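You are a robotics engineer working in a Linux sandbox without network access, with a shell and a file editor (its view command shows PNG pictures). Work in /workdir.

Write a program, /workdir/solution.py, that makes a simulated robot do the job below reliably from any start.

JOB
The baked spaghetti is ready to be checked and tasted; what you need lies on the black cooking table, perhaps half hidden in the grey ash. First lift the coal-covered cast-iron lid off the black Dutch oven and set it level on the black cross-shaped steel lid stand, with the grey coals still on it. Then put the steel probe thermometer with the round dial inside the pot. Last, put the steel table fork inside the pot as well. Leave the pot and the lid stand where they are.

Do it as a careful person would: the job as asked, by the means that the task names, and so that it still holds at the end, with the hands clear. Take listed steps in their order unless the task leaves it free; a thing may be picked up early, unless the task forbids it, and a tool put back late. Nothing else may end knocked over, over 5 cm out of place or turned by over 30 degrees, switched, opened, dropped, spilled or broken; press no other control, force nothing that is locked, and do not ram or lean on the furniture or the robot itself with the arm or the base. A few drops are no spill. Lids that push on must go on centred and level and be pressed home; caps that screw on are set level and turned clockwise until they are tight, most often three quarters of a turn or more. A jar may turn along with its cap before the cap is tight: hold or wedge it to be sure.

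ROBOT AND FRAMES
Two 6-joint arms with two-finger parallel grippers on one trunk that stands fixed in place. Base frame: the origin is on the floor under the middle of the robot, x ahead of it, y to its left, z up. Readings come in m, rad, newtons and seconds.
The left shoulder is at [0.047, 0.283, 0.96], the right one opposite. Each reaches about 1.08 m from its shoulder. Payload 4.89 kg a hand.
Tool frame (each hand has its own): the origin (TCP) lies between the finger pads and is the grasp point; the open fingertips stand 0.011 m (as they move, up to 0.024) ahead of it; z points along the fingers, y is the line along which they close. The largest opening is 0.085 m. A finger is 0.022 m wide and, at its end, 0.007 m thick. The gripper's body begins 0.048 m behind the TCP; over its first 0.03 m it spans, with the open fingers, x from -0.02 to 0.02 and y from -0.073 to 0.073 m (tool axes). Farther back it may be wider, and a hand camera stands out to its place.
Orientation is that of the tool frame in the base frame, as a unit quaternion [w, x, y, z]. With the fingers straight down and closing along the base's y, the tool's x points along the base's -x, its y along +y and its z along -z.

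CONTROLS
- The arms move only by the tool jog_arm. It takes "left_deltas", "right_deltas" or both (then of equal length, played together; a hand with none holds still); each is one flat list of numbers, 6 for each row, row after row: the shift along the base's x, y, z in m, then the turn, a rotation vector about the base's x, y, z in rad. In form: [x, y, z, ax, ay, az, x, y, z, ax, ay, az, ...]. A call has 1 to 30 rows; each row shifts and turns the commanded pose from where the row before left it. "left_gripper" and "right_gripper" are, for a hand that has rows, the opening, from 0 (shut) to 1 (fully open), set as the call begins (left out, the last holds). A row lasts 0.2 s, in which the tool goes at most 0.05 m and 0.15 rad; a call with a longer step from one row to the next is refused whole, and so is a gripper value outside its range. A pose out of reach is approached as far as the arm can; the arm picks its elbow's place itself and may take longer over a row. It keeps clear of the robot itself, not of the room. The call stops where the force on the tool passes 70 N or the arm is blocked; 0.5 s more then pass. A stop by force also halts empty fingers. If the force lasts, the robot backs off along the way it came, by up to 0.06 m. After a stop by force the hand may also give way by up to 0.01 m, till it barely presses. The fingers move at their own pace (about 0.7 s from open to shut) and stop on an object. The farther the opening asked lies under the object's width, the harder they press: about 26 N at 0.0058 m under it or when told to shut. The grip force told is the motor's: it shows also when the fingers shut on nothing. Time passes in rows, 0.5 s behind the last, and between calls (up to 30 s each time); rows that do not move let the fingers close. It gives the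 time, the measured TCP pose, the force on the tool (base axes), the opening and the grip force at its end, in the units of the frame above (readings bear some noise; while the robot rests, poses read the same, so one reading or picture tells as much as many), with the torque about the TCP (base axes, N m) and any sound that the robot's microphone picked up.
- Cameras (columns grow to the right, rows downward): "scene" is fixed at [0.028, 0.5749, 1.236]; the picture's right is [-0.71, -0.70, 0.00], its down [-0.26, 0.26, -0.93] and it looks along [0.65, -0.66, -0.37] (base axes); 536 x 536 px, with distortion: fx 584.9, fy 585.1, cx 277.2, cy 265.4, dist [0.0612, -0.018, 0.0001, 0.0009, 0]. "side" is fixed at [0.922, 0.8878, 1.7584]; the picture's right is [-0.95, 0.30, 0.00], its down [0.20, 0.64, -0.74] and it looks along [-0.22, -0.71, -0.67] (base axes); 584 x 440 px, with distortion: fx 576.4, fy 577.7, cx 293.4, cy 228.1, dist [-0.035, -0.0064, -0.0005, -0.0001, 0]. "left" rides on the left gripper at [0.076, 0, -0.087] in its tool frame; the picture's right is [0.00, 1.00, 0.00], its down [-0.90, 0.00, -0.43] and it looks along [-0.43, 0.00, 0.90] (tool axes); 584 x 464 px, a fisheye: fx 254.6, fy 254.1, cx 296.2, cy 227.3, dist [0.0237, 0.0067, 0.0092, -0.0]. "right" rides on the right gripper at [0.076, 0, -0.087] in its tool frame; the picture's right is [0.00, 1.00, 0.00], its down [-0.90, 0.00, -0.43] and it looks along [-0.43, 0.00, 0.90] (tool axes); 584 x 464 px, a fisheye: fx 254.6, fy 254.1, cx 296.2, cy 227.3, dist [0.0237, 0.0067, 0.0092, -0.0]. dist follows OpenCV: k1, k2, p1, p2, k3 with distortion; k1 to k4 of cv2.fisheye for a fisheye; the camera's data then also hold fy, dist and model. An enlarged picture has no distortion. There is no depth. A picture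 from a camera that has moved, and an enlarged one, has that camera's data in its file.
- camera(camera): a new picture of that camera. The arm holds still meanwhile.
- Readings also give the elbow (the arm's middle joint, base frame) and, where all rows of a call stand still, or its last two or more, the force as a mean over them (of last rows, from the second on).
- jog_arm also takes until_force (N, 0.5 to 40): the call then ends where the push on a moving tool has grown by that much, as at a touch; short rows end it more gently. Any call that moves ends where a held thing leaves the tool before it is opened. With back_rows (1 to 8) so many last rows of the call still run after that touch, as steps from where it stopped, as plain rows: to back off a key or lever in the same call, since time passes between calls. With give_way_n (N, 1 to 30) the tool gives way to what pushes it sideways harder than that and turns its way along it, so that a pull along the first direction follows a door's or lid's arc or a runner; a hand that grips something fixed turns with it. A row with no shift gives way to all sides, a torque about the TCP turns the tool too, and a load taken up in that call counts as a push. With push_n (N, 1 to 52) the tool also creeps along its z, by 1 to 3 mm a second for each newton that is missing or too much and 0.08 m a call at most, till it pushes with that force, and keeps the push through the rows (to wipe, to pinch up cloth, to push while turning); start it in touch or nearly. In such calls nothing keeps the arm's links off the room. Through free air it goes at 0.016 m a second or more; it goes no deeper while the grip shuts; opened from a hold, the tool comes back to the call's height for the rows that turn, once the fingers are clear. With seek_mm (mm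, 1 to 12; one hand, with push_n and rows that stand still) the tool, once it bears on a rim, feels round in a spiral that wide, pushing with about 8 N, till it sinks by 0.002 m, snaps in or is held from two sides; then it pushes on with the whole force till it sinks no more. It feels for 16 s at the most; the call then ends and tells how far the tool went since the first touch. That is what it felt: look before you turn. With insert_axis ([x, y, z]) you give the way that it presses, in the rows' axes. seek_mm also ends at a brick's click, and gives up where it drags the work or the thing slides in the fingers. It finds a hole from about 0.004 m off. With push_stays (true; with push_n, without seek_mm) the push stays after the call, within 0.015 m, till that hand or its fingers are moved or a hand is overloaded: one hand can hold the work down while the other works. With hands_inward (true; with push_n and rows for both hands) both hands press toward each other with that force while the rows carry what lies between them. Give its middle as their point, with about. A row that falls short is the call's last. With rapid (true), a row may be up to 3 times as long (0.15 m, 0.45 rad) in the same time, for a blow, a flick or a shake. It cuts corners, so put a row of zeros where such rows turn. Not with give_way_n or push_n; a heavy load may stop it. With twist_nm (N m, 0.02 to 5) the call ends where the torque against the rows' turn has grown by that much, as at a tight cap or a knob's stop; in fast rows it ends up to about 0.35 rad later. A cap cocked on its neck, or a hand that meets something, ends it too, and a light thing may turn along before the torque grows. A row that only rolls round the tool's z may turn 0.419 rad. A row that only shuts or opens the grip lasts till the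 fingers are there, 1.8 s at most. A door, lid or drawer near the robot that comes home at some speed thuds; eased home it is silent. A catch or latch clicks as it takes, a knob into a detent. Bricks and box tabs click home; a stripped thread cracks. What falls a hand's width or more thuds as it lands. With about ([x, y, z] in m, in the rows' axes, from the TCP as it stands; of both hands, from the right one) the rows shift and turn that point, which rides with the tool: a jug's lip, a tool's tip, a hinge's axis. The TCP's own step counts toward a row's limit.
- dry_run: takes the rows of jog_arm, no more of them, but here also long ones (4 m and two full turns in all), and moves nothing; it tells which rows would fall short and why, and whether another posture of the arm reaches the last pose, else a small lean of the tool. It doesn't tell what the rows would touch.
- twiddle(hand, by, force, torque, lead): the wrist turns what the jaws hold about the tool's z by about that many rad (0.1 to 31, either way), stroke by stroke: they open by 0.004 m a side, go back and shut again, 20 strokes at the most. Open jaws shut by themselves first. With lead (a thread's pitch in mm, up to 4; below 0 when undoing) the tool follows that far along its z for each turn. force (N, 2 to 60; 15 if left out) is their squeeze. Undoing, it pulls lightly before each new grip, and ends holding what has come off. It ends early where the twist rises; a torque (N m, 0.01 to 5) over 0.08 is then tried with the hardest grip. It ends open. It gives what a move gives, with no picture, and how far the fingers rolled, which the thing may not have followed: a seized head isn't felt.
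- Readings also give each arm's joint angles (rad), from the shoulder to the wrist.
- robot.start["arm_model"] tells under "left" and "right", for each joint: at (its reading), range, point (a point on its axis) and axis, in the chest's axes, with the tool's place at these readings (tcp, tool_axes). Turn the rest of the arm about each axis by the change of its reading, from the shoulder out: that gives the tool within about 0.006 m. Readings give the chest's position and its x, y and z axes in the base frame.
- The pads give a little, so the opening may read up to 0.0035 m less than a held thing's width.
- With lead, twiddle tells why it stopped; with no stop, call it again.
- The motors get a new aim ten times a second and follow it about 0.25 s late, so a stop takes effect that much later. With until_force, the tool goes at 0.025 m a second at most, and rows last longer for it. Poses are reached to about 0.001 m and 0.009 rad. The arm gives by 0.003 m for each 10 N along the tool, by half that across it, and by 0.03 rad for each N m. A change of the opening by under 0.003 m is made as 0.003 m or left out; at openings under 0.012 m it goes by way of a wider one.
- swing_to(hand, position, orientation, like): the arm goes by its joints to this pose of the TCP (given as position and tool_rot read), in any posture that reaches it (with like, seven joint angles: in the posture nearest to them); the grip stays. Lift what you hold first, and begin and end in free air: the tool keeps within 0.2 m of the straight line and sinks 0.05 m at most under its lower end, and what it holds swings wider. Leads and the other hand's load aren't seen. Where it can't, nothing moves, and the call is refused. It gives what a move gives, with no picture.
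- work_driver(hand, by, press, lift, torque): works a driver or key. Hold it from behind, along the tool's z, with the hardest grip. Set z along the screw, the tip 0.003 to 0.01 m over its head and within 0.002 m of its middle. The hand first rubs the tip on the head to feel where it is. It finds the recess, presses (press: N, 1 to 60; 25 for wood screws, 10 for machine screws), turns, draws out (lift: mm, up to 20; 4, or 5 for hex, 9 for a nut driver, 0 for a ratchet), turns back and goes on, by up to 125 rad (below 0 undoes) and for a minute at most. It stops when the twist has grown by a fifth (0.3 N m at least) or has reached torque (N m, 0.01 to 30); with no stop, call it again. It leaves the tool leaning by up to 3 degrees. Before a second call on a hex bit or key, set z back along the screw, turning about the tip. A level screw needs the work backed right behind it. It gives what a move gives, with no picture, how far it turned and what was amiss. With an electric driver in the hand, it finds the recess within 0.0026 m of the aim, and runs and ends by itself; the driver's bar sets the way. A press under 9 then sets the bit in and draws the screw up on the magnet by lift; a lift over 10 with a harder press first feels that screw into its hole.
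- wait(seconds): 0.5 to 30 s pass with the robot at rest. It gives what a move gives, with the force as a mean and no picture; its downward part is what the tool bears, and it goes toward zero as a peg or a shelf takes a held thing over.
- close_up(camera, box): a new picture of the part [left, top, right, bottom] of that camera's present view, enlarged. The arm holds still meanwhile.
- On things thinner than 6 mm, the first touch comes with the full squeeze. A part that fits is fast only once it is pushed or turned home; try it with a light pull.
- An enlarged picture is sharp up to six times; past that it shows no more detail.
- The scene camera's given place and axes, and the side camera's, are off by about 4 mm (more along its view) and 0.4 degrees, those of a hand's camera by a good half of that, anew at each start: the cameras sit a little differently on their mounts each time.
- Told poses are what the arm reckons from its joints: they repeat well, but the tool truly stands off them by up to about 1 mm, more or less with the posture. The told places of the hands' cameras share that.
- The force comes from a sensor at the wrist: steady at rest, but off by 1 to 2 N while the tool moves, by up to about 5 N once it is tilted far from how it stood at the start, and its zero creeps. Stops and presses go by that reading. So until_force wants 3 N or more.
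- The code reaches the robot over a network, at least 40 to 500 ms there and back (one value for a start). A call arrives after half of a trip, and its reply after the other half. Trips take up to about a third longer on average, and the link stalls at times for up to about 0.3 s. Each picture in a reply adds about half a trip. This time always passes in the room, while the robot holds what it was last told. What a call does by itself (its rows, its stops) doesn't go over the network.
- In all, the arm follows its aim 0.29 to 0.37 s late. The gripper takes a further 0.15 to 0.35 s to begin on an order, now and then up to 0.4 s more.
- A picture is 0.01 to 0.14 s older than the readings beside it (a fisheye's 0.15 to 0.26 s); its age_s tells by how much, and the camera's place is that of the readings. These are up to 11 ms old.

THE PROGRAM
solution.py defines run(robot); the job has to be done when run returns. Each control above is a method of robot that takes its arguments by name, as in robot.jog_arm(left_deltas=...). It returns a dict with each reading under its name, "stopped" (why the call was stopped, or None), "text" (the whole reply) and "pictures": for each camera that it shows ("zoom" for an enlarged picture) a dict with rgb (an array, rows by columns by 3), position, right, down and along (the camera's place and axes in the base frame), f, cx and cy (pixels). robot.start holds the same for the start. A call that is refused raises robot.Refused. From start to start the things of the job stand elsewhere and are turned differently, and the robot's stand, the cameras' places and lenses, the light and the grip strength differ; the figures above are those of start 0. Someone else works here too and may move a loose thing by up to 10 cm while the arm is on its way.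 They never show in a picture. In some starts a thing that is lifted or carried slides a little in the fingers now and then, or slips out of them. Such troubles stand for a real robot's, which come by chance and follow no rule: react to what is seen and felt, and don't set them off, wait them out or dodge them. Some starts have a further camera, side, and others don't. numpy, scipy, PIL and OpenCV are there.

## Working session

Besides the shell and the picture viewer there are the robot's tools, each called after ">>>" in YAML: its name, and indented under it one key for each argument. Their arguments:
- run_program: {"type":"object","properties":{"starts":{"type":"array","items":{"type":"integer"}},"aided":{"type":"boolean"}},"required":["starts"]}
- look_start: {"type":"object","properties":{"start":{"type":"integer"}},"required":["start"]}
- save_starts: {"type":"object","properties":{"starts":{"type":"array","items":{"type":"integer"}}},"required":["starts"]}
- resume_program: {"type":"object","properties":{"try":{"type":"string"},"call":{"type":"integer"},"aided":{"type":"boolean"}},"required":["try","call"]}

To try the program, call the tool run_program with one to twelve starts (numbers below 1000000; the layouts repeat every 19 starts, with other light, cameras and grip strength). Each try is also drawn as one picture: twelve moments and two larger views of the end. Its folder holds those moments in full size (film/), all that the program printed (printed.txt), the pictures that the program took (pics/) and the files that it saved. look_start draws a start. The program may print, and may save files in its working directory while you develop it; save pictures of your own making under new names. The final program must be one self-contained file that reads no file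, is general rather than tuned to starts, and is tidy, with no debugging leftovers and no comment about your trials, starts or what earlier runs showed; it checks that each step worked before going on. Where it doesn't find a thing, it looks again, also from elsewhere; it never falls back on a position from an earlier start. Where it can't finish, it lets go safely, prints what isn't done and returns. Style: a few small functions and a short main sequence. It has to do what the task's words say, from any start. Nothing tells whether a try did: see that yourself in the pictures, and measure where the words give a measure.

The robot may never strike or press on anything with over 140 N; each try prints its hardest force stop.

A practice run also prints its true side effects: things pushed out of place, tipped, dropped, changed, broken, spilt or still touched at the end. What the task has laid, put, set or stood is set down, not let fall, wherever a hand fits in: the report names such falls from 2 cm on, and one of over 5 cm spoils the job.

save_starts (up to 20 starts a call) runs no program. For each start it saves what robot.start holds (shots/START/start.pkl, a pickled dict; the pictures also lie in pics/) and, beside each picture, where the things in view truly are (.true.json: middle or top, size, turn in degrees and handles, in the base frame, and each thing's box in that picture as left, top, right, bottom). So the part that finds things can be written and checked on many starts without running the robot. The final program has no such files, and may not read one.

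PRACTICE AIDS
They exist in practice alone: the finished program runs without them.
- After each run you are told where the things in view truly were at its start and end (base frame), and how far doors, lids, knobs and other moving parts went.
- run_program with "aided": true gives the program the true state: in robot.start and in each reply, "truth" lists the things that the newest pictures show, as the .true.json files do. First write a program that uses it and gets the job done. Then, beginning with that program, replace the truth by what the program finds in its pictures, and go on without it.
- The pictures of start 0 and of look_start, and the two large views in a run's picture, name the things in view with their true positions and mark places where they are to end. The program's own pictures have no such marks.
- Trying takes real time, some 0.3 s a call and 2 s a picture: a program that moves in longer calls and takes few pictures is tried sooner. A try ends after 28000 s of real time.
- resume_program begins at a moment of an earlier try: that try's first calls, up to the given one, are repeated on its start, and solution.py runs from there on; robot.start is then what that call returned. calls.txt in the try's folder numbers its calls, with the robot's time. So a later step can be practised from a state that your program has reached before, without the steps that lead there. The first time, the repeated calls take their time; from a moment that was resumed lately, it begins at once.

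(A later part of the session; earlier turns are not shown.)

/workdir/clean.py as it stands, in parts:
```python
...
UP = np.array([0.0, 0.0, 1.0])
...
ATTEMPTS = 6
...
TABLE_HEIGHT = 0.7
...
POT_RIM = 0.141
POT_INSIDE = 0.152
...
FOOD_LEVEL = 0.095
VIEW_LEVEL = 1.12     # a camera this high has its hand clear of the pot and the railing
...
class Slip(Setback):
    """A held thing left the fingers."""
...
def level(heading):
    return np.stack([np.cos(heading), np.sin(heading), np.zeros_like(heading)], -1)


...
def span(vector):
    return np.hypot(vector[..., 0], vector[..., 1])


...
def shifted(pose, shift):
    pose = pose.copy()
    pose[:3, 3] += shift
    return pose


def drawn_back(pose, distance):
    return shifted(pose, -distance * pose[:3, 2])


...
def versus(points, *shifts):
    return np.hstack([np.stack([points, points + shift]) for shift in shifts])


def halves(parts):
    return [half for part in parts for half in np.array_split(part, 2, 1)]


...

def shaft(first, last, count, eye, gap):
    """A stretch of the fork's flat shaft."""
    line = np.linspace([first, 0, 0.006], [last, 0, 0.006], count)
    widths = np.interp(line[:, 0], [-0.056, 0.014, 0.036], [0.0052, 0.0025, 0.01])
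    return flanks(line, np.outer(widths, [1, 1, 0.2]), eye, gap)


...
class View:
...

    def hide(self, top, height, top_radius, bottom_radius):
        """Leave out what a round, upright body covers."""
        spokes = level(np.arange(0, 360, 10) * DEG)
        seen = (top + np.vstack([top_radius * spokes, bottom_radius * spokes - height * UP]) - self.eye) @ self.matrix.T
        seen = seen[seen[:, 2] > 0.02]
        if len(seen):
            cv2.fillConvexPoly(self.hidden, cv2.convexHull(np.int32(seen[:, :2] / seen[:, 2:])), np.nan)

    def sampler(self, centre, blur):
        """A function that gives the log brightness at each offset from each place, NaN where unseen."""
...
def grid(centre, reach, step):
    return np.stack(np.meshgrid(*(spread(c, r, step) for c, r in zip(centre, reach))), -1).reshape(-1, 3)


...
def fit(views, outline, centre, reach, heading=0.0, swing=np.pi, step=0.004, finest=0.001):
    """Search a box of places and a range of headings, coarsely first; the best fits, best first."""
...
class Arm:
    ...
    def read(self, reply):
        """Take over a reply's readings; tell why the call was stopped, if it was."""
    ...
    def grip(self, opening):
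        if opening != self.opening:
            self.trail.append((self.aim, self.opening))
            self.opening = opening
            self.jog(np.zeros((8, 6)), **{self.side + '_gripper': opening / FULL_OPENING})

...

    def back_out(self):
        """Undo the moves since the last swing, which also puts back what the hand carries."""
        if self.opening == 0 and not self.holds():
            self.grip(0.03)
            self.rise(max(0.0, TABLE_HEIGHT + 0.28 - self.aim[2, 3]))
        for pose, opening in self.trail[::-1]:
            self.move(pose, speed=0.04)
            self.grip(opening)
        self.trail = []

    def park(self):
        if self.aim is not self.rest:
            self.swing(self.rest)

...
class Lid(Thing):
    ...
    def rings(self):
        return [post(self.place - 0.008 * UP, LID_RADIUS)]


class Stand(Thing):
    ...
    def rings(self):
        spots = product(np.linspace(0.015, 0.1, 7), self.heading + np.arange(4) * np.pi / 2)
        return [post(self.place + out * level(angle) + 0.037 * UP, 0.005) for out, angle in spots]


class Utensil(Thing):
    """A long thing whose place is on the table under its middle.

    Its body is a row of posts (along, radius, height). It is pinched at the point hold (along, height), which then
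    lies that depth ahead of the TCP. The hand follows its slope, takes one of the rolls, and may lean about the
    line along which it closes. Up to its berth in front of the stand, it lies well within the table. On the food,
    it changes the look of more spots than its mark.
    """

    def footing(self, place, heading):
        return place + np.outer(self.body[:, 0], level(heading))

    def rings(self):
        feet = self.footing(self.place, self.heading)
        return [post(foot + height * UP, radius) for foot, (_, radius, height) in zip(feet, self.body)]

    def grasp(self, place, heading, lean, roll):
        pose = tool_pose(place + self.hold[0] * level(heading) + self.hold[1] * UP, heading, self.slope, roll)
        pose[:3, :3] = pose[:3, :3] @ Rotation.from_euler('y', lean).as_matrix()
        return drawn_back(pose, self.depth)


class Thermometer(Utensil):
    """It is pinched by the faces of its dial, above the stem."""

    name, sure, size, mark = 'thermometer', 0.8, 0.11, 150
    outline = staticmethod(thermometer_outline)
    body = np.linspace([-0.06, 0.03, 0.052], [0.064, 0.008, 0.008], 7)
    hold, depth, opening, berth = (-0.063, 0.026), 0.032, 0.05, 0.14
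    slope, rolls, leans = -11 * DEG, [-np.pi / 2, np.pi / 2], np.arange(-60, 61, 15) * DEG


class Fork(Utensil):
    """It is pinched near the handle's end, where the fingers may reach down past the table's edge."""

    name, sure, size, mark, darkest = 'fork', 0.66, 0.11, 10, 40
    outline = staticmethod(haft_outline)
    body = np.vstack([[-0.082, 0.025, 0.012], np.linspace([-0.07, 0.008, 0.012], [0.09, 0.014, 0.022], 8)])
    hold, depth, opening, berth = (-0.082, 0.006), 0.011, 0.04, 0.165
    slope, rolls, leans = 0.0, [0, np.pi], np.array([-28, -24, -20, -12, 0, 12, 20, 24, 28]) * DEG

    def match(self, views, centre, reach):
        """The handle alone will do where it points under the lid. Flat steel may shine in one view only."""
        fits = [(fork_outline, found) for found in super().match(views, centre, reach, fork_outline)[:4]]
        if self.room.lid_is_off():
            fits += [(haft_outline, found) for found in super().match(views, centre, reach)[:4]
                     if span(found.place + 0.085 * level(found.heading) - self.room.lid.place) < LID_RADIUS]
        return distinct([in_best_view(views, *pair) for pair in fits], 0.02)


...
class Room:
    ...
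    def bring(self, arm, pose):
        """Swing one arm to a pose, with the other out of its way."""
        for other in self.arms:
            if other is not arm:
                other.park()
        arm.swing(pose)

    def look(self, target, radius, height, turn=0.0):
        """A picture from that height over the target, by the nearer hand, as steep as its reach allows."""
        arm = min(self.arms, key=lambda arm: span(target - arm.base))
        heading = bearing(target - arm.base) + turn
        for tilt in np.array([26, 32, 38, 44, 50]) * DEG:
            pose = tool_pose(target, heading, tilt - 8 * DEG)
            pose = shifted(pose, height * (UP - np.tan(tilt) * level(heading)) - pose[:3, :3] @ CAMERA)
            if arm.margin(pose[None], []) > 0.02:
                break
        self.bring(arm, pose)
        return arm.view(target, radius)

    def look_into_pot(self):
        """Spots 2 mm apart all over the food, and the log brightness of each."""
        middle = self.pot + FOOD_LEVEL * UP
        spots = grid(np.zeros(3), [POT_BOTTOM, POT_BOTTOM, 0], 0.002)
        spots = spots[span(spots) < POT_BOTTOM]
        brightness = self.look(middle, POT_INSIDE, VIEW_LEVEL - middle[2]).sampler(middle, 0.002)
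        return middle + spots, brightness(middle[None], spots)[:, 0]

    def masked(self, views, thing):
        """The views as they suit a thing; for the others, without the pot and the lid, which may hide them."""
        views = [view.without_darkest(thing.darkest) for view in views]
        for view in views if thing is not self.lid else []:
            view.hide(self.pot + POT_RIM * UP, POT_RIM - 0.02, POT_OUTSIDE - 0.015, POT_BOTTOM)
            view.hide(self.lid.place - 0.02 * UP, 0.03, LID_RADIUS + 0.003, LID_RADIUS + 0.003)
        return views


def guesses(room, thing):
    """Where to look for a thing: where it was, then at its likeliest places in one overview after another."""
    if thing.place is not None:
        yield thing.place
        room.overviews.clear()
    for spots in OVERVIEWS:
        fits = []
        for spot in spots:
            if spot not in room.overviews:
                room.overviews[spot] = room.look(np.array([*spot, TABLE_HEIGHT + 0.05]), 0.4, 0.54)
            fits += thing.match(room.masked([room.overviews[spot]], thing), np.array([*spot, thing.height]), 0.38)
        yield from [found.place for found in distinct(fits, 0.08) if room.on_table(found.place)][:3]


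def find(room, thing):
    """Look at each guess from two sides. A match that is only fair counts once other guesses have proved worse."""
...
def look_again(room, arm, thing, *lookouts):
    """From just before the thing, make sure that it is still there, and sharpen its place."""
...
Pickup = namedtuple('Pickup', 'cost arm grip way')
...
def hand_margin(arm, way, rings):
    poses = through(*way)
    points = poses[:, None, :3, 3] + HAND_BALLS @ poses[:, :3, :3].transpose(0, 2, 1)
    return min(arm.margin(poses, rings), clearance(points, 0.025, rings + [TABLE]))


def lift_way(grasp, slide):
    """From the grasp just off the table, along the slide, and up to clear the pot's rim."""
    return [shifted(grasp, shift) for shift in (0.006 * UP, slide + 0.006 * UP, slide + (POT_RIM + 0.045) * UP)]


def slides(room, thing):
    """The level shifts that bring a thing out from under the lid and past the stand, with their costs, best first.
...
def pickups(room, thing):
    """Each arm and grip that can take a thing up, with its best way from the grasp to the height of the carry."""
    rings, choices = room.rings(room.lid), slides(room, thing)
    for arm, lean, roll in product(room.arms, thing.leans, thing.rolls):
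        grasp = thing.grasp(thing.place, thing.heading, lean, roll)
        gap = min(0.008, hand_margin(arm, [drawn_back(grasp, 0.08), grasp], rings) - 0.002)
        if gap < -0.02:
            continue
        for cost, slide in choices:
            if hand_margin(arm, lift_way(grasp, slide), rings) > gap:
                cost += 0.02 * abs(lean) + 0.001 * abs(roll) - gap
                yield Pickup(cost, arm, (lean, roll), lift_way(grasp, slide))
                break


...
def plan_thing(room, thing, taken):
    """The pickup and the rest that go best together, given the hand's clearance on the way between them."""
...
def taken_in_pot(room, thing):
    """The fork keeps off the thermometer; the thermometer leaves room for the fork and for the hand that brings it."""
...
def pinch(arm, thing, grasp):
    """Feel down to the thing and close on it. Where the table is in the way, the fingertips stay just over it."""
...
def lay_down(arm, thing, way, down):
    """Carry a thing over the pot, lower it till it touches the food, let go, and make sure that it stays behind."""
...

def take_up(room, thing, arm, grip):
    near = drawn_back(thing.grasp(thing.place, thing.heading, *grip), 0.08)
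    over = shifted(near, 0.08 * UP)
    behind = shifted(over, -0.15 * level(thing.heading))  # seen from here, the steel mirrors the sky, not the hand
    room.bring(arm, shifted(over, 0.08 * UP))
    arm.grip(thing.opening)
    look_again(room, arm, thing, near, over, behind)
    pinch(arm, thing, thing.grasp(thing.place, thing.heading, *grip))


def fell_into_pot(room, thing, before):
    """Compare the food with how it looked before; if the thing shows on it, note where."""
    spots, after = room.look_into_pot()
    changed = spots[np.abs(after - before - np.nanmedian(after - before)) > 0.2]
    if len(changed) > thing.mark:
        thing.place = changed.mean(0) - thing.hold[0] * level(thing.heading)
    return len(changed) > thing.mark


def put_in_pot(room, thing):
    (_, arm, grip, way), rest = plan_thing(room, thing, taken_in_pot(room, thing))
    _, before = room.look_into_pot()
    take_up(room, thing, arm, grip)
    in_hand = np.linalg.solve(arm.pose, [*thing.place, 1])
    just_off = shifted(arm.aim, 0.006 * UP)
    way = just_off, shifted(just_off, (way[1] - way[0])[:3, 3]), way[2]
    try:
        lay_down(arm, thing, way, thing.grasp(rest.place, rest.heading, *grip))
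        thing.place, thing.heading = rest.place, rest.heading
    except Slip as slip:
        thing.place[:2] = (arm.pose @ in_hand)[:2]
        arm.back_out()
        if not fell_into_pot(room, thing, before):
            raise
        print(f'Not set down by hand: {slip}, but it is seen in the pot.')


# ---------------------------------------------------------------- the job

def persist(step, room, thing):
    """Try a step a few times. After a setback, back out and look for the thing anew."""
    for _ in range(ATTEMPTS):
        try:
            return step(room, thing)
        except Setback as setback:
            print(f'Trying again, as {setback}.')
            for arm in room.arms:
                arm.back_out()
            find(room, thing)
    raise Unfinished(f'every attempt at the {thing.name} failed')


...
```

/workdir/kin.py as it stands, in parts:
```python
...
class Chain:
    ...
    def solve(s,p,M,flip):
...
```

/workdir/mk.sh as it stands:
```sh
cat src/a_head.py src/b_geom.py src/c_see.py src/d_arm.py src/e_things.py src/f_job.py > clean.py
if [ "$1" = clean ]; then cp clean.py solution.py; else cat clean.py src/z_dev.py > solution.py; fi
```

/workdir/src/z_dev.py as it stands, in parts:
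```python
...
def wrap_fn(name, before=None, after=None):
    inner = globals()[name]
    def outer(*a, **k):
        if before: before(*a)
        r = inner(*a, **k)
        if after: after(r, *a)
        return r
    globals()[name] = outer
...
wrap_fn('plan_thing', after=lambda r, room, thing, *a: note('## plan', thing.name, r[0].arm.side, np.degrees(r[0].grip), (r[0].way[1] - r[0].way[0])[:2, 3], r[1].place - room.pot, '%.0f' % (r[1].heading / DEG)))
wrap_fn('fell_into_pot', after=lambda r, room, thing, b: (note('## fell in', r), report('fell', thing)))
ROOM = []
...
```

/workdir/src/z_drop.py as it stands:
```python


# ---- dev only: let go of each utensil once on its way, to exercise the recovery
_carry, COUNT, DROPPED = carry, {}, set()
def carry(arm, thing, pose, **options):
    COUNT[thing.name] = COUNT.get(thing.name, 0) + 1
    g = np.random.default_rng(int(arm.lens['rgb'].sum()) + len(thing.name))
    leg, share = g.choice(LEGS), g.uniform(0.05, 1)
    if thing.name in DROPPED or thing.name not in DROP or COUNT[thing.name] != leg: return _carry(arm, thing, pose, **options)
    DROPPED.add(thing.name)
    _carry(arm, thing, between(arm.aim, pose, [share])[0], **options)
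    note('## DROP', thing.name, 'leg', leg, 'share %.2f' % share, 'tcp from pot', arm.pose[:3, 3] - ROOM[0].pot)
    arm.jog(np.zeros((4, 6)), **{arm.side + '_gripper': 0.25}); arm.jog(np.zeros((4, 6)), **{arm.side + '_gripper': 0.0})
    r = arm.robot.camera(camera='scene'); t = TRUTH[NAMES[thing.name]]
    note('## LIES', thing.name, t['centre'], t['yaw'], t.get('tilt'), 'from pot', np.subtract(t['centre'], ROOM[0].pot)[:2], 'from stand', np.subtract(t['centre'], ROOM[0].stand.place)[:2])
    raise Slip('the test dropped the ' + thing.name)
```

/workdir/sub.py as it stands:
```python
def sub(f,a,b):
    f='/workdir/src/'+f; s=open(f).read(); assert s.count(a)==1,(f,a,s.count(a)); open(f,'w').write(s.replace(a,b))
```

```bash
cd /workdir && cat > e3.py <<'EOF'
from sub import sub
sub('c_see.py', '''def shaft(first, last, count, eye, gap):''', '''def tail_outline(eye, gap):
    """In a picture of changes, the stem that leads away from the dial's blot."""
    stem = np.linspace([0.02, 0, -0.004], [0.05, 0, -0.01], 10)
    sides = [versus(stem, [0, side * 0.008, 0]) for side in (1, -1)]
    return [np.hstack(sides), *halves(sides)]


def shaft(first, last, count, eye, gap):''')
sub('c_see.py', '''    def hide(self, top,''', '''    def changes_since(self, before):
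        """A copy that is light where this view differs from an earlier one from the same place."""
        view, warp = copy(self), self.matrix @ np.linalg.inv(before.matrix)
        earlier = cv2.warpPerspective(before.grey, warp, self.grey.shape[::-1], borderMode=cv2.BORDER_REPLICATE)
        ratio = cv2.GaussianBlur(self.grey + 40, (0, 0), 2) / cv2.GaussianBlur(earlier + 40, (0, 0), 2)
        view.grey = 0.1 + np.abs(np.log(ratio / np.median(ratio)))
        return view

    def hide(self, top,''')
s = open('src/e_things.py').read()
a, b = s.index('    def look_into_pot(self):'), s.index('    def masked(self, views')
s = s[:a] + '''    def look_into_pot(self):
        return self.look(self.pot + FOOD_LEVEL * UP, POT_INSIDE, VIEW_LEVEL - TABLE_HEIGHT - FOOD_LEVEL)

''' + s[b:]
open('src/e_things.py', 'w').write(s)
sub('e_things.py', '''    def look(self, target, radius''', '''    def back_out(self):
        for arm in self.arms:
            arm.back_out()

    def look(self, target, radius''')
sub('e_things.py', "'thermometer', 0.8, 0.11, 150", "'thermometer', 0.8, 0.11, 250")
sub('e_things.py', "'fork', 0.66, 0.11, 10, 40", "'fork', 0.66, 0.11, 25, 40")
sub('e_things.py', "it changes the look of more spots than its mark.", "it changes the look of at least as many spots, 2 mm apart, as its mark.")
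sub('e_things.py', "        yield thing.place\n", "        yield np.array([*thing.place[:2], thing.height])\n")
s = open('src/e_things.py').read().rstrip('\n') + '''


def shows_in_pot(room, thing, before):
    """Compare the food with how it looked before. If the thing shows on it, note how it lies."""
    view, middle = room.look_into_pot().changes_since(before), room.pot + (FOOD_LEVEL + 0.019) * UP
    spots = grid(np.zeros(3), [0.14, 0.14, 0], 0.002)
    changed = spots[(view.sampler(middle, 0.002)(middle[None], spots)[:, 0] > np.log(0.24)) & (span(spots) < 0.14)]
    if len(changed) < thing.mark:
        return False
    blot = fit([view], tail_outline, middle + np.median(changed, 0), [0.004, 0.004, 0], step=0.002, finest=0.002)[0]
    thing.place, thing.heading = blot.place + 0.05 * level(blot.heading) - thing.hold[1] * UP, blot.heading
    return True


'''
open('src/e_things.py', 'w').write(s)

sub('f_job.py', '''def lift_way(grasp, slide):
    """From the grasp just off the table, along the slide, and up to clear the pot's rim."""
    return [shifted(grasp, shift) for shift in (0.006 * UP, slide + 0.006 * UP, slide + (POT_RIM + 0.045) * UP)]
''', '''def lift_way(thing, grasp, slide):
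    """From the grasp just off the table, along the slide, and up to clear the pot's rim."""
    rise = TABLE_HEIGHT + POT_RIM + 0.045 - thing.place[2]
    return [shifted(grasp, shift) for shift in (0.006 * UP, slide + 0.006 * UP, slide + rise * UP)]
''')
sub('f_job.py', '''    rings, choices = room.rings(room.lid), slides(room, thing)
''', '''    rings, choices = room.rings(room.lid), [(0.0, np.zeros(3))] if thing.is_on_food() else slides(room, thing)
''')
sub('f_job.py', '''            if hand_margin(arm, lift_way(grasp, slide), rings) > gap:
                cost += 0.02 * abs(lean) + 0.001 * abs(roll) - gap
                yield Pickup(cost, arm, (lean, roll), lift_way(grasp, slide))
''', '''            way = lift_way(thing, grasp, slide)
            if hand_margin(arm, way, rings) > gap:
                yield Pickup(cost + 0.02 * abs(lean) + 0.001 * abs(roll) - gap, arm, (lean, roll), way)
''')
sub('e_things.py', '''    def footing(self, place, heading):''', '''    def is_on_food(self):
        return self.place[2] > TABLE_HEIGHT

    def footing(self, place, heading):''')
s = open('src/f_job.py').read()
a, b = s.index('def take_up(room'), s.index('# ---------------------------------------------------------------- the job')
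s = s[:a] + '''def take_up(room, thing, arm, grip):
    near = drawn_back(thing.grasp(thing.place, thing.heading, *grip), 0.08)
    over = shifted(near, 0.08 * UP)
    behind = shifted(over, -0.15 * level(thing.heading))  # seen from here, the steel mirrors the sky, not the hand
    room.bring(arm, shifted(over, 0.08 * UP))
    arm.grip(thing.opening)
    if not thing.is_on_food():
        look_again(room, arm, thing, near, over, behind)
    pinch(arm, thing, thing.grasp(thing.place, thing.heading, *grip))


def transfer(room, thing):
    """Take a thing up and lay it on the food. After a slip, its place is where it left the fingers."""
    (_, arm, grip, way), rest = plan_thing(room, thing, taken_in_pot(room, thing))
    take_up(room, thing, arm, grip)
    in_hand = np.linalg.solve(arm.pose, [*thing.place, 1])
    just_off = shifted(arm.aim, 0.006 * UP)
    way = just_off, shifted(just_off, (way[1] - way[0])[:3, 3]), way[2]
    try:
        lay_down(arm, thing, way, thing.grasp(rest.place, rest.heading, *grip))
    except Slip:
        thing.place = (arm.pose @ in_hand)[:3]
        raise
    thing.place, thing.heading = rest.place, rest.heading


def put_in_pot(room, thing):
    """A thermometer that falls far into the pot is taken up and laid anew; a fork shows too faintly for that."""
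    before = room.look_into_pot()
    for _ in range(ATTEMPTS):
        try:
            return transfer(room, thing)
        except Slip:
            fall = thing.place[2] - TABLE_HEIGHT - FOOD_LEVEL
            room.back_out()
            if not shows_in_pot(room, thing, before):
                raise
            print(f'The {thing.name} slipped out of the fingers and fell about {100 * fall:.0f} cm into the pot.')
            if thing is room.fork or fall < 0.04:
                break
        except (Setback, Unfinished):
            if not thing.is_on_food():
                raise
            room.back_out()
            if not shows_in_pot(room, thing, before):
                raise
    print(f'The {thing.name} lies in the pot, but it was not set down by hand.')


''' + s[b:]
open('src/f_job.py', 'w').write(s)
sub('f_job.py', '''            for arm in room.arms:
                arm.back_out()
            find(room, thing)''', '''            room.back_out()
            find(room, thing)''')
sub('f_job.py', '''    for arm in room.arms:
        arm.back_out()
        arm.park()''', '''    room.back_out()
    for arm in room.arms:
        arm.park()''')
sub('z_dev.py', "wrap_fn('fell_into_pot'", "wrap_fn('shows_in_pot'")
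EOF
python3 e3.py && sh mk.sh && awk 'length>120' clean.py; sed -i 's/g.uniform(0.05, 1)/g.uniform(*SHARES)/' src/z_drop.py; python3 - <<'EOF'
s=open('/workdir/src/z_drop.py').read()
s=s.replace("leg, share = g.choice(LEGS), g.uniform(*SHARES)","leg, share = divmod(g.uniform(*WHEN), 1)")
s=s.replace("    raise Slip('the test dropped the ' + thing.name)","    raise Slip('the test dropped the ' + thing.name)")
open('/workdir/src/z_drop.py','w').write(s)
EOF
(echo "DROP, WHEN = ('thermometer',), (4.65, 5.4)"; cat src/z_drop.py) >> solution.py; python3 -c "import solution"; python3 t2.py | cut -c1-200 | head -3
```

```text
0 lid 0.008 r [-90.  90.  60. 115.] | th 0.029 m0.008 0.054 [0.017 0.047] r [  0. -90.] [ 0.   -0.06] -165 sp0.046 | fo 0.002 m0.013 0.025 [0.   0.15] l [0. 0.] [0.02 0.03] 0 sp0.026 5s
1 lid 0.027 l [ 90. -90.  66.   0.] | th 0.000 m0.013 0.054 [0.06 0.  ] r [  0. -90.] [ 0.   -0.06] -165 sp0.046 | fo 0.002 m0.012 0.025 [0.   0.15] l [0. 0.] [0.02 0.03] 0 sp0.026 4s
2 lid 0.011 r [-90.  90.  60. -60.] | th 0.000 m0.013 0.040 [0.06 0.  ] r [  0. -90.] [-0.03 -0.05] -15 sp0.027 | fo 0.020 m0.032 0.003 [0.   0.15] l [-12.   0.] [0.02 0.03] -30 sp0.038 9s
```

>>> run_program:
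  starts: [221,222,223,224,225,226]
  aided: true

```text
start 221: the program ran to its end; ended at 361 s after 140 calls; force stops 0; side effects: none; picture: runs/054_start221/film.png
truly, at the start (base frame, m): dutch oven lid middle [0.794, -0.364, 0.863], turned 89.0 degrees; lid stand top top [0.87, 0.16, 0.737], turned -135.0 degrees; probe thermometer middle [0.67, -0.071, 0.714], turned -90.0 degrees; dutch oven middle [0.796, -0.365, 0.777], turned 89.0 degrees; fork middle [0.71, 0.205, 0.71], turned 0.0 degrees; ashed coal middle [0.673, -0.332, 0.857], turned 151.0 degrees; ashed coal middle [0.705, -0.275, 0.86], turned -94.0 degrees; ashed coal middle [0.663, -0.384, 0.857], turned -108.0 degrees; ashed coal middle [0.742, -0.319, 0.861], turned -56.0 degrees; ashed coal middle [0.709, -0.396, 0.861], turned -78.0 degrees; wire bail middle [0.701, -0.361, 0.835], turned to -0.0 degrees (shut 0.0, open 90.0); ashed coal middle [0.758, -0.242, 0.862], turned -14.0 degrees; ashed coal middle [0.699, -0.451, 0.857], turned 160.0 degrees; ashed coal middle [0.758, -0.409, 0.858], turned 35.0 degrees; ashed coal middle [0.799, -0.293, 0.861], turned -168.0 degrees; ashed coal middle [0.813, -0.238, 0.856], turned -152.0 degrees
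truly, at the end (base frame, m): dutch oven lid middle [0.86, 0.164, 0.761], turned 119.0 degrees; lid stand top top [0.87, 0.16, 0.737], turned -135.0 degrees; probe thermometer middle [0.875, -0.317, 0.801], turned -54.0 degrees; dutch oven middle [0.796, -0.365, 0.777], turned 89.0 degrees; fork middle [0.809, -0.395, 0.807], turned -14.0 degrees
truly, parts that move: wire bail turns from 0 (shut) to 90 (open) degrees: -0 at the start, -0 to -0 on the way, -0 at the end; thermometer needle turns from -83 (shut) to 186 (open) degrees: -0.6 at the start, -0.6 to 58.7 on the way, 58.7 at the end
Done: lid on its stand
The thermometer slipped out of the fingers and fell about 7 cm into the pot.
Done: thermometer in the pot
Done: fork in the pot

start 222: the program ran to its end; ended at 365 s after 143 calls; force stops 0; side effects: thermometer was dropped, not set down; probe thermometer was let fall 8 cm into its place; picture: runs/054_start222/film.png
truly, at the start (base frame, m): dutch oven lid middle [0.658, -0.312, 0.863], turned -88.0 degrees; lid stand top top [0.72, 0.21, 0.737], turned -135.0 degrees; probe thermometer middle [0.52, -0.021, 0.714], turned -90.0 degrees; dutch oven middle [0.657, -0.311, 0.777], turned -88.0 degrees; fork middle [0.56, 0.255, 0.71], turned 0.0 degrees; ashed coal middle [0.599, -0.284, 0.86], turned 158.0 degrees; ashed coal middle [0.59, -0.197, 0.862], turned 3.0 degrees; ashed coal middle [0.557, -0.238, 0.856], turned -108.0 degrees; ashed coal middle [0.532, -0.29, 0.858], turned 62.0 degrees; ashed coal middle [0.649, -0.235, 0.86], turned 107.0 degrees; ashed coal middle [0.567, -0.33, 0.859], turned -47.0 degrees; ashed coal middle [0.64, -0.185, 0.857], turned -60.0 degrees; ashed coal middle [0.618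, -0.35, 0.858], turned -1.0 degrees; ashed coal middle [0.692, -0.266, 0.858], turned -142.0 degrees; ashed coal middle [0.557, -0.385, 0.86], turned -13.0 degrees; ashed coal middle [0.699, -0.19, 0.86], turned 17.0 degrees
truly, at the end (base frame, m): dutch oven lid middle [0.704, 0.213, 0.761], turned -147.0 degrees; lid stand top top [0.72, 0.21, 0.737], turned -135.0 degrees; probe thermometer middle [0.659, -0.374, 0.805], turned -156.0 degrees; dutch oven middle [0.657, -0.311, 0.777], turned -88.0 degrees; fork middle [0.674, -0.28, 0.806], turned -2.0 degrees
truly, parts that move: thermometer needle turns from -83 (shut) to 186 (open) degrees: -0.6 at the start, -0.6 to -0.6 on the way, -0.6 at the end; wire bail turns from 0 (shut) to 90 (open) degrees: -0 at the start, -0 to -0 on the way, -0 at the end
Done: lid on its stand
The thermometer slipped out of the fingers and fell about 7 cm into the pot.
Done: thermometer in the pot
Done: fork in the pot

start 223: the program ran to its end; ended at 357 s after 141 calls; force stops 0; side effects: none; picture: runs/054_start223/film.png
truly, at the start (base frame, m): dutch oven lid middle [0.779, -0.246, 0.863], turned 90.0 degrees; lid stand top top [0.77, 0.16, 0.737], turned -135.0 degrees; probe thermometer middle [0.57, -0.071, 0.714], turned -90.0 degrees; dutch oven middle [0.78, -0.247, 0.777], turned 90.0 degrees; fork middle [0.61, 0.205, 0.71], turned 0.0 degrees; ashed coal middle [0.648, -0.268, 0.857], turned -107.0 degrees; ashed coal middle [0.656, -0.216, 0.857], turned 152.0 degrees; ashed coal middle [0.693, -0.279, 0.861], turned -77.0 degrees; ashed coal middle [0.685, -0.335, 0.857], turned 161.0 degrees; ashed coal middle [0.687, -0.159, 0.86], turned -93.0 degrees; wire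 bail middle [0.685, -0.245, 0.835], turned to -0.0 degrees (shut 0.0, open 90.0); ashed coal middle [0.725, -0.202, 0.861], turned -55.0 degrees; ashed coal middle [0.743, -0.292, 0.858], turned 37.0 degrees; ashed coal middle [0.734, -0.367, 0.86], turned -165.0 degrees; ashed coal middle [0.739, -0.124, 0.862], turned -13.0 degrees; ashed coal middle [0.786, -0.323, 0.86], turned -75.0 degrees
truly, at the end (base frame, m): dutch oven lid middle [0.755, 0.163, 0.761], turned -154.0 degrees; lid stand top top [0.77, 0.16, 0.737], turned -135.0 degrees; probe thermometer middle [0.779, -0.302, 0.802], turned -161.0 degrees; dutch oven middle [0.78, -0.247, 0.777], turned 90.0 degrees; fork middle [0.801, -0.215, 0.803], turned 0.0 degrees
truly, parts that move: wire bail turns from 0 (shut) to 90 (open) degrees: -0 at the start, -0 to -0 on the way, -0 at the end; thermometer needle turns from -83 (shut) to 186 (open) degrees: -0.6 at the start, -0.6 to -0.6 on the way, -0.6 at the end
Done: lid on its stand
The thermometer slipped out of the fingers and fell about 9 cm into the pot.
Done: thermometer in the pot
Done: fork in the pot

start 224: the program ran to its end; ended at 354 s after 140 calls; force stops 0; side effects: thermometer was dropped, not set down; probe thermometer was let fall 9 cm into its place; picture: runs/054_start224/film.png
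truly, at the start (base frame, m): dutch oven lid middle [0.663, -0.401, 0.863], turned -167.0 degrees; lid stand top top [0.72, 0.11, 0.737], turned -135.0 degrees; probe thermometer middle [0.52, -0.121, 0.714], turned -90.0 degrees; dutch oven middle [0.663, -0.399, 0.777], turned -167.0 degrees; fork middle [0.56, 0.155, 0.71], turned 0.0 degrees; ashed coal middle [0.572, -0.315, 0.86], turned -92.0 degrees; ashed coal middle [0.627, -0.315, 0.859], turned -126.0 degrees; ashed coal middle [0.537, -0.358, 0.858], turned 168.0 degrees; ashed coal middle [0.617, -0.368, 0.858], turned -80.0 degrees; ashed coal middle [0.66, -0.273, 0.858], turned -17.0 degrees; ashed coal middle [0.679, -0.337, 0.86], turned 79.0 degrees; ashed coal middle [0.593, -0.413, 0.861], turned -64.0 degrees; ashed coal middle [0.535, -0.413, 0.856], turned -48.0 degrees; ashed coal middle [0.716, -0.287, 0.856], turned 173.0 degrees; ashed coal middle [0.552, -0.466, 0.862], turned 89.0 degrees; ashed coal middle [0.631, -0.463, 0.861], turned 47.0 degrees
truly, at the end (base frame, m): dutch oven lid middle [0.706, 0.115, 0.761], turned -153.0 degrees; lid stand top top [0.72, 0.11, 0.737], turned -135.0 degrees; probe thermometer middle [0.654, -0.472, 0.863], turned -136.0 degrees; dutch oven middle [0.663, -0.399, 0.777], turned -167.0 degrees; fork middle [0.682, -0.371, 0.806], turned -1.0 degrees
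truly, parts that move: thermometer needle turns from -83 (shut) to 186 (open) degrees: -0.6 at the start, -0.6 to -0.6 on the way, -0.6 at the end; wire bail turns from 0 (shut) to 90 (open) degrees: -0 at the start, -0 to -0 on the way, -0 at the end
Done: lid on its stand
The thermometer slipped out of the fingers and fell about 9 cm into the pot.
Done: thermometer in the pot
Done: fork in the pot

start 225: the program ran to its end; ended at 366 s after 141 calls; force stops 0; side effects: thermometer was dropped, not set down; probe thermometer was let fall 6 cm into its place; picture: runs/054_start225/film.png
truly, at the start (base frame, m): dutch oven lid middle [0.793, -0.401, 0.863], turned 175.0 degrees; lid stand top top [0.82, 0.11, 0.737], turned -135.0 degrees; probe thermometer middle [0.62, -0.121, 0.714], turned -90.0 degrees; dutch oven middle [0.794, -0.399, 0.777], turned 175.0 degrees; fork middle [0.66, 0.155, 0.71], turned 0.0 degrees; ashed coal middle [0.687, -0.322, 0.858], turned 150.0 degrees; ashed coal middle [0.668, -0.374, 0.856], turned -66.0 degrees; ashed coal middle [0.733, -0.291, 0.86], turned -110.0 degrees; ashed coal middle [0.668, -0.429, 0.862], turned 72.0 degrees; ashed coal middle [0.723, -0.391, 0.861], turned -81.0 degrees; ashed coal middle [0.76, -0.355, 0.858], turned -97.0 degrees; ashed coal middle [0.785, -0.308, 0.859], turned -144.0 degrees; ashed coal middle [0.698, -0.483, 0.86], turned -8.0 degrees; ashed coal middle [0.744, -0.45, 0.861], turned 30.0 degrees; ashed coal middle [0.83, -0.278, 0.858], turned -35.0 degrees; ashed coal middle [0.828, -0.345, 0.86], turned 61.0 degrees
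truly, at the end (base frame, m): dutch oven lid middle [0.808, 0.115, 0.761], turned -160.0 degrees; lid stand top top [0.82, 0.11, 0.737], turned -135.0 degrees; probe thermometer middle [0.795, -0.458, 0.804], turned -151.0 degrees; dutch oven middle [0.794, -0.399, 0.777], turned 175.0 degrees; fork middle [0.81, -0.371, 0.806], turned 0.0 degrees
truly, parts that move: thermometer needle turns from -83 (shut) to 186 (open) degrees: -0.6 at the start, -0.6 to -0.6 on the way, -0.6 at the end; wire bail turns from 0 (shut) to 90 (open) degrees: -0 at the start, -0 to -0 on the way, -0 at the end
Done: lid on its stand
The thermometer slipped out of the fingers and fell about 9 cm into the pot.
Done: thermometer in the pot
Done: fork in the pot

start 226: the program ran to its end; ended at 358 s after 138 calls; force stops 0; side effects: none; picture: runs/054_start226/film.png
truly, at the start (base frame, m): dutch oven lid middle [0.685, -0.325, 0.863], turned 175.0 degrees; lid stand top top [0.72, 0.21, 0.737], turned -135.0 degrees; probe thermometer middle [0.52, -0.021, 0.714], turned -90.0 degrees; dutch oven middle [0.686, -0.323, 0.777], turned 175.0 degrees; fork middle [0.56, 0.255, 0.71], turned 0.0 degrees; ashed coal middle [0.58, -0.245, 0.858], turned 149.0 degrees; ashed coal middle [0.626, -0.215, 0.86], turned -110.0 degrees; ashed coal middle [0.56, -0.296, 0.856], turned -67.0 degrees; ashed coal middle [0.615, -0.314, 0.861], turned -82.0 degrees; ashed coal middle [0.652, -0.279, 0.858], turned -98.0 degrees; ashed coal middle [0.678, -0.231, 0.859], turned -145.0 degrees; ashed coal middle [0.56, -0.352, 0.862], turned 71.0 degrees; ashed coal middle [0.723, -0.202, 0.858], turned -36.0 degrees; ashed coal middle [0.721, -0.269, 0.86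], turned 60.0 degrees; ashed coal middle [0.636, -0.373, 0.861], turned 29.0 degrees; ashed coal middle [0.589, -0.406, 0.86], turned -8.0 degrees
truly, at the end (base frame, m): dutch oven lid middle [0.707, 0.208, 0.761], turned 175.0 degrees; lid stand top top [0.72, 0.21, 0.737], turned -135.0 degrees; probe thermometer middle [0.684, -0.414, 0.812], turned -164.0 degrees; dutch oven middle [0.686, -0.323, 0.777], turned 175.0 degrees; fork middle [0.703, -0.295, 0.806], turned -15.0 degrees
truly, parts that move: wire bail turns from 0 (shut) to 90 (open) degrees: -0 at the start, -0 to -0 on the way, -0 at the end; thermometer needle turns from -83 (shut) to 186 (open) degrees: -0.6 at the start, -0.6 to -0.6 on the way, -0.6 at the end
Done: lid on its stand
The thermometer slipped out of the fingers and fell about 9 cm into the pot.
Done: thermometer in the pot
Done: fork in the pot
```

```bash
cd /workdir && wc -l src/*.py && cat mk.sh && for s in 222 224 225; do echo == $s; grep -E "^##|DROP|LIES|fell" runs/054_start$s/trace.txt | tail -40; done
```

```text
   51 src/a_head.py
   76 src/b_geom.py
  202 src/c_see.py
  157 src/d_arm.py
  223 src/e_things.py
  320 src/f_job.py
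   72 src/z_dev.py
   16 src/z_drop.py
 1117 total
cat src/a_head.py src/b_geom.py src/c_see.py src/d_arm.py src/e_things.py src/f_job.py > clean.py
if [ "$1" = clean ]; then cp clean.py solution.py; else cat clean.py src/z_dev.py > solution.py; fi
== 222
## found lid [ 0.658 -0.311  0.884] -88 ERR [-0.4  0.5 -2.8] 0.3
## found thermometer [ 0.519 -0.021  0.7  ] -91 ERR [-1. -0.  0.] -0.5
## found fork [0.561 0.255 0.7  ] 0 ERR [1. 0. 0.] 0.0
## found lid stand [0.718 0.211 0.7  ] 0 ERR [-2.  1.  0.] 0.0
## plan lid right [-90.  90.  63. -60.]
## again lid [ 0.658 -0.311  0.885] -88 ERR [-0.4  0.5 -2.5] 0.3
## found lid [0.703 0.213 0.786] -147 ERR [-1.   0.3  1.2] 0.5
## plan fork left [0. 0.] [0.   0.15] [0.017 0.03  0.095] 0
## plan thermometer right [  0. -90.] [0.06 0.  ] [ 0.    -0.06   0.095] -166
## again thermometer [ 0.52 -0.02  0.7 ] -91 ERR [0. 1. 0.] -0.5
## DROP thermometer leg 5.0 share 0.32 tcp from pot [ 0.055 -0.045  0.22 ]
## LIES thermometer [0.656, -0.362, 0.801] -158.0 51 from pot [-0.002 -0.05 ] from stand [-0.062 -0.573]
## fell in True
## fell thermometer [ 0.66  -0.358  0.788] -156 ERR [ 4.  4. 88.] 2.2
## plan fork left [0. 0.] [0.   0.15] [0.017 0.03  0.095] 0
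## plan thermometer right [  0. -90.] [0. 0.] [ 0.    -0.06   0.095] -156
## plan fork left [0. 0.] [0.   0.15] [0.017 0.03  0.095] 0
## again fork [0.558 0.258 0.7  ] 2 ERR [-2.  3.  0.] 2.3
== 224
## found lid [ 0.662 -0.401  0.887] -168 ERR [-0.6  0.   0.3] -0.6
## found thermometer [ 0.522 -0.121  0.7  ] -91 ERR [ 2. -0.  0.] -0.5
## found fork [0.562 0.155 0.7  ] 0 ERR [2. 0. 0.] 0.0
## found lid stand [0.72  0.112 0.7  ] 0 ERR [0. 2. 0.] 0.0
## plan lid right [-90. -90.  66.  15.]
## again lid [ 0.663 -0.402  0.886] -168 ERR [ 0.4 -0.5 -1.2] -0.6
## found lid [0.707 0.116 0.787] -153 ERR [0.8 1.  2.5] 0.4
## plan fork right [0. 0.] [0.   0.15] [0.017 0.03  0.095] 0
## plan thermometer right [  0. -90.] [0.06 0.  ] [ 0.    -0.06   0.095] -166
## again thermometer [ 0.521 -0.123  0.7  ] -91 ERR [ 1. -2.  0.] -0.5
## DROP thermometer leg 4.0 share 0.90 tcp from pot [ 0.041 -0.007  0.244]
## LIES thermometer [0.67, -0.445, 0.798] -153.0 32 from pot [ 0.007 -0.043] from stand [-0.05  -0.557]
## fell in True
## fell thermometer [ 0.774 -0.439  0.788] -14 ERR [103.9   5.6  88. ] 139.2
## plan fork right [0. 0.] [0.   0.15] [0.017 0.03  0.095] 0
## plan thermometer right [  0. -90.] [0. 0.] [ 0.042 -0.074  0.095] 16
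## plan fork right [0. 0.] [0.   0.15] [0.017 0.03  0.095] 0
## again fork [0.559 0.156 0.7  ] 1 ERR [-1.  1.  0.] 1.1
== 225
## found lid [ 0.793 -0.4    0.885] 175 ERR [-0.   0.9 -1.5] -0.1
## found thermometer [ 0.621 -0.121  0.7  ] -91 ERR [ 1. -0.  0.] -0.5
## found fork [0.662 0.155 0.7  ] 0 ERR [2. 0. 0.] 0.0
## found lid stand [0.82  0.112 0.7  ] 0 ERR [0. 2. 0.] 0.0
## plan lid right [-90.  90.  60.  25.]
## again lid [ 0.793 -0.401  0.886] 175 ERR [-0.   0.4 -1. ] -0.1
## found lid [0.809 0.115 0.786] -160 ERR [1.  0.3 1. ] 0.1
## plan fork right [0. 0.] [0.   0.15] [0.017 0.03  0.095] 0
## plan thermometer right [  0. -90.] [0.06 0.  ] [ 0.    -0.06   0.095] -166
## again thermometer [ 0.619 -0.123  0.7  ] -89 ERR [-1. -2.  0.] 0.6
## DROP thermometer leg 5.0 share 0.06 tcp from pot [ 0.056 -0.046  0.239]
## LIES thermometer [0.794, -0.456, 0.803] -151.0 37 from pot [ 0.001 -0.055] from stand [-0.026 -0.568]
## fell in True
## fell thermometer [ 0.805 -0.451  0.788] -133 ERR [10.9  4.8 88. ] 18.1
## plan fork right [0. 0.] [0.   0.15] [0.017 0.03  0.095] 0
## plan thermometer right [  0. -90.] [0. 0.] [ 0.    -0.06   0.095] -163
## plan fork right [0. 0.] [0.   0.15] [0.017 0.03  0.095] 0
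## again fork [0.66  0.157 0.7  ] 2 ERR [-0.  2.  0.] 2.3
```

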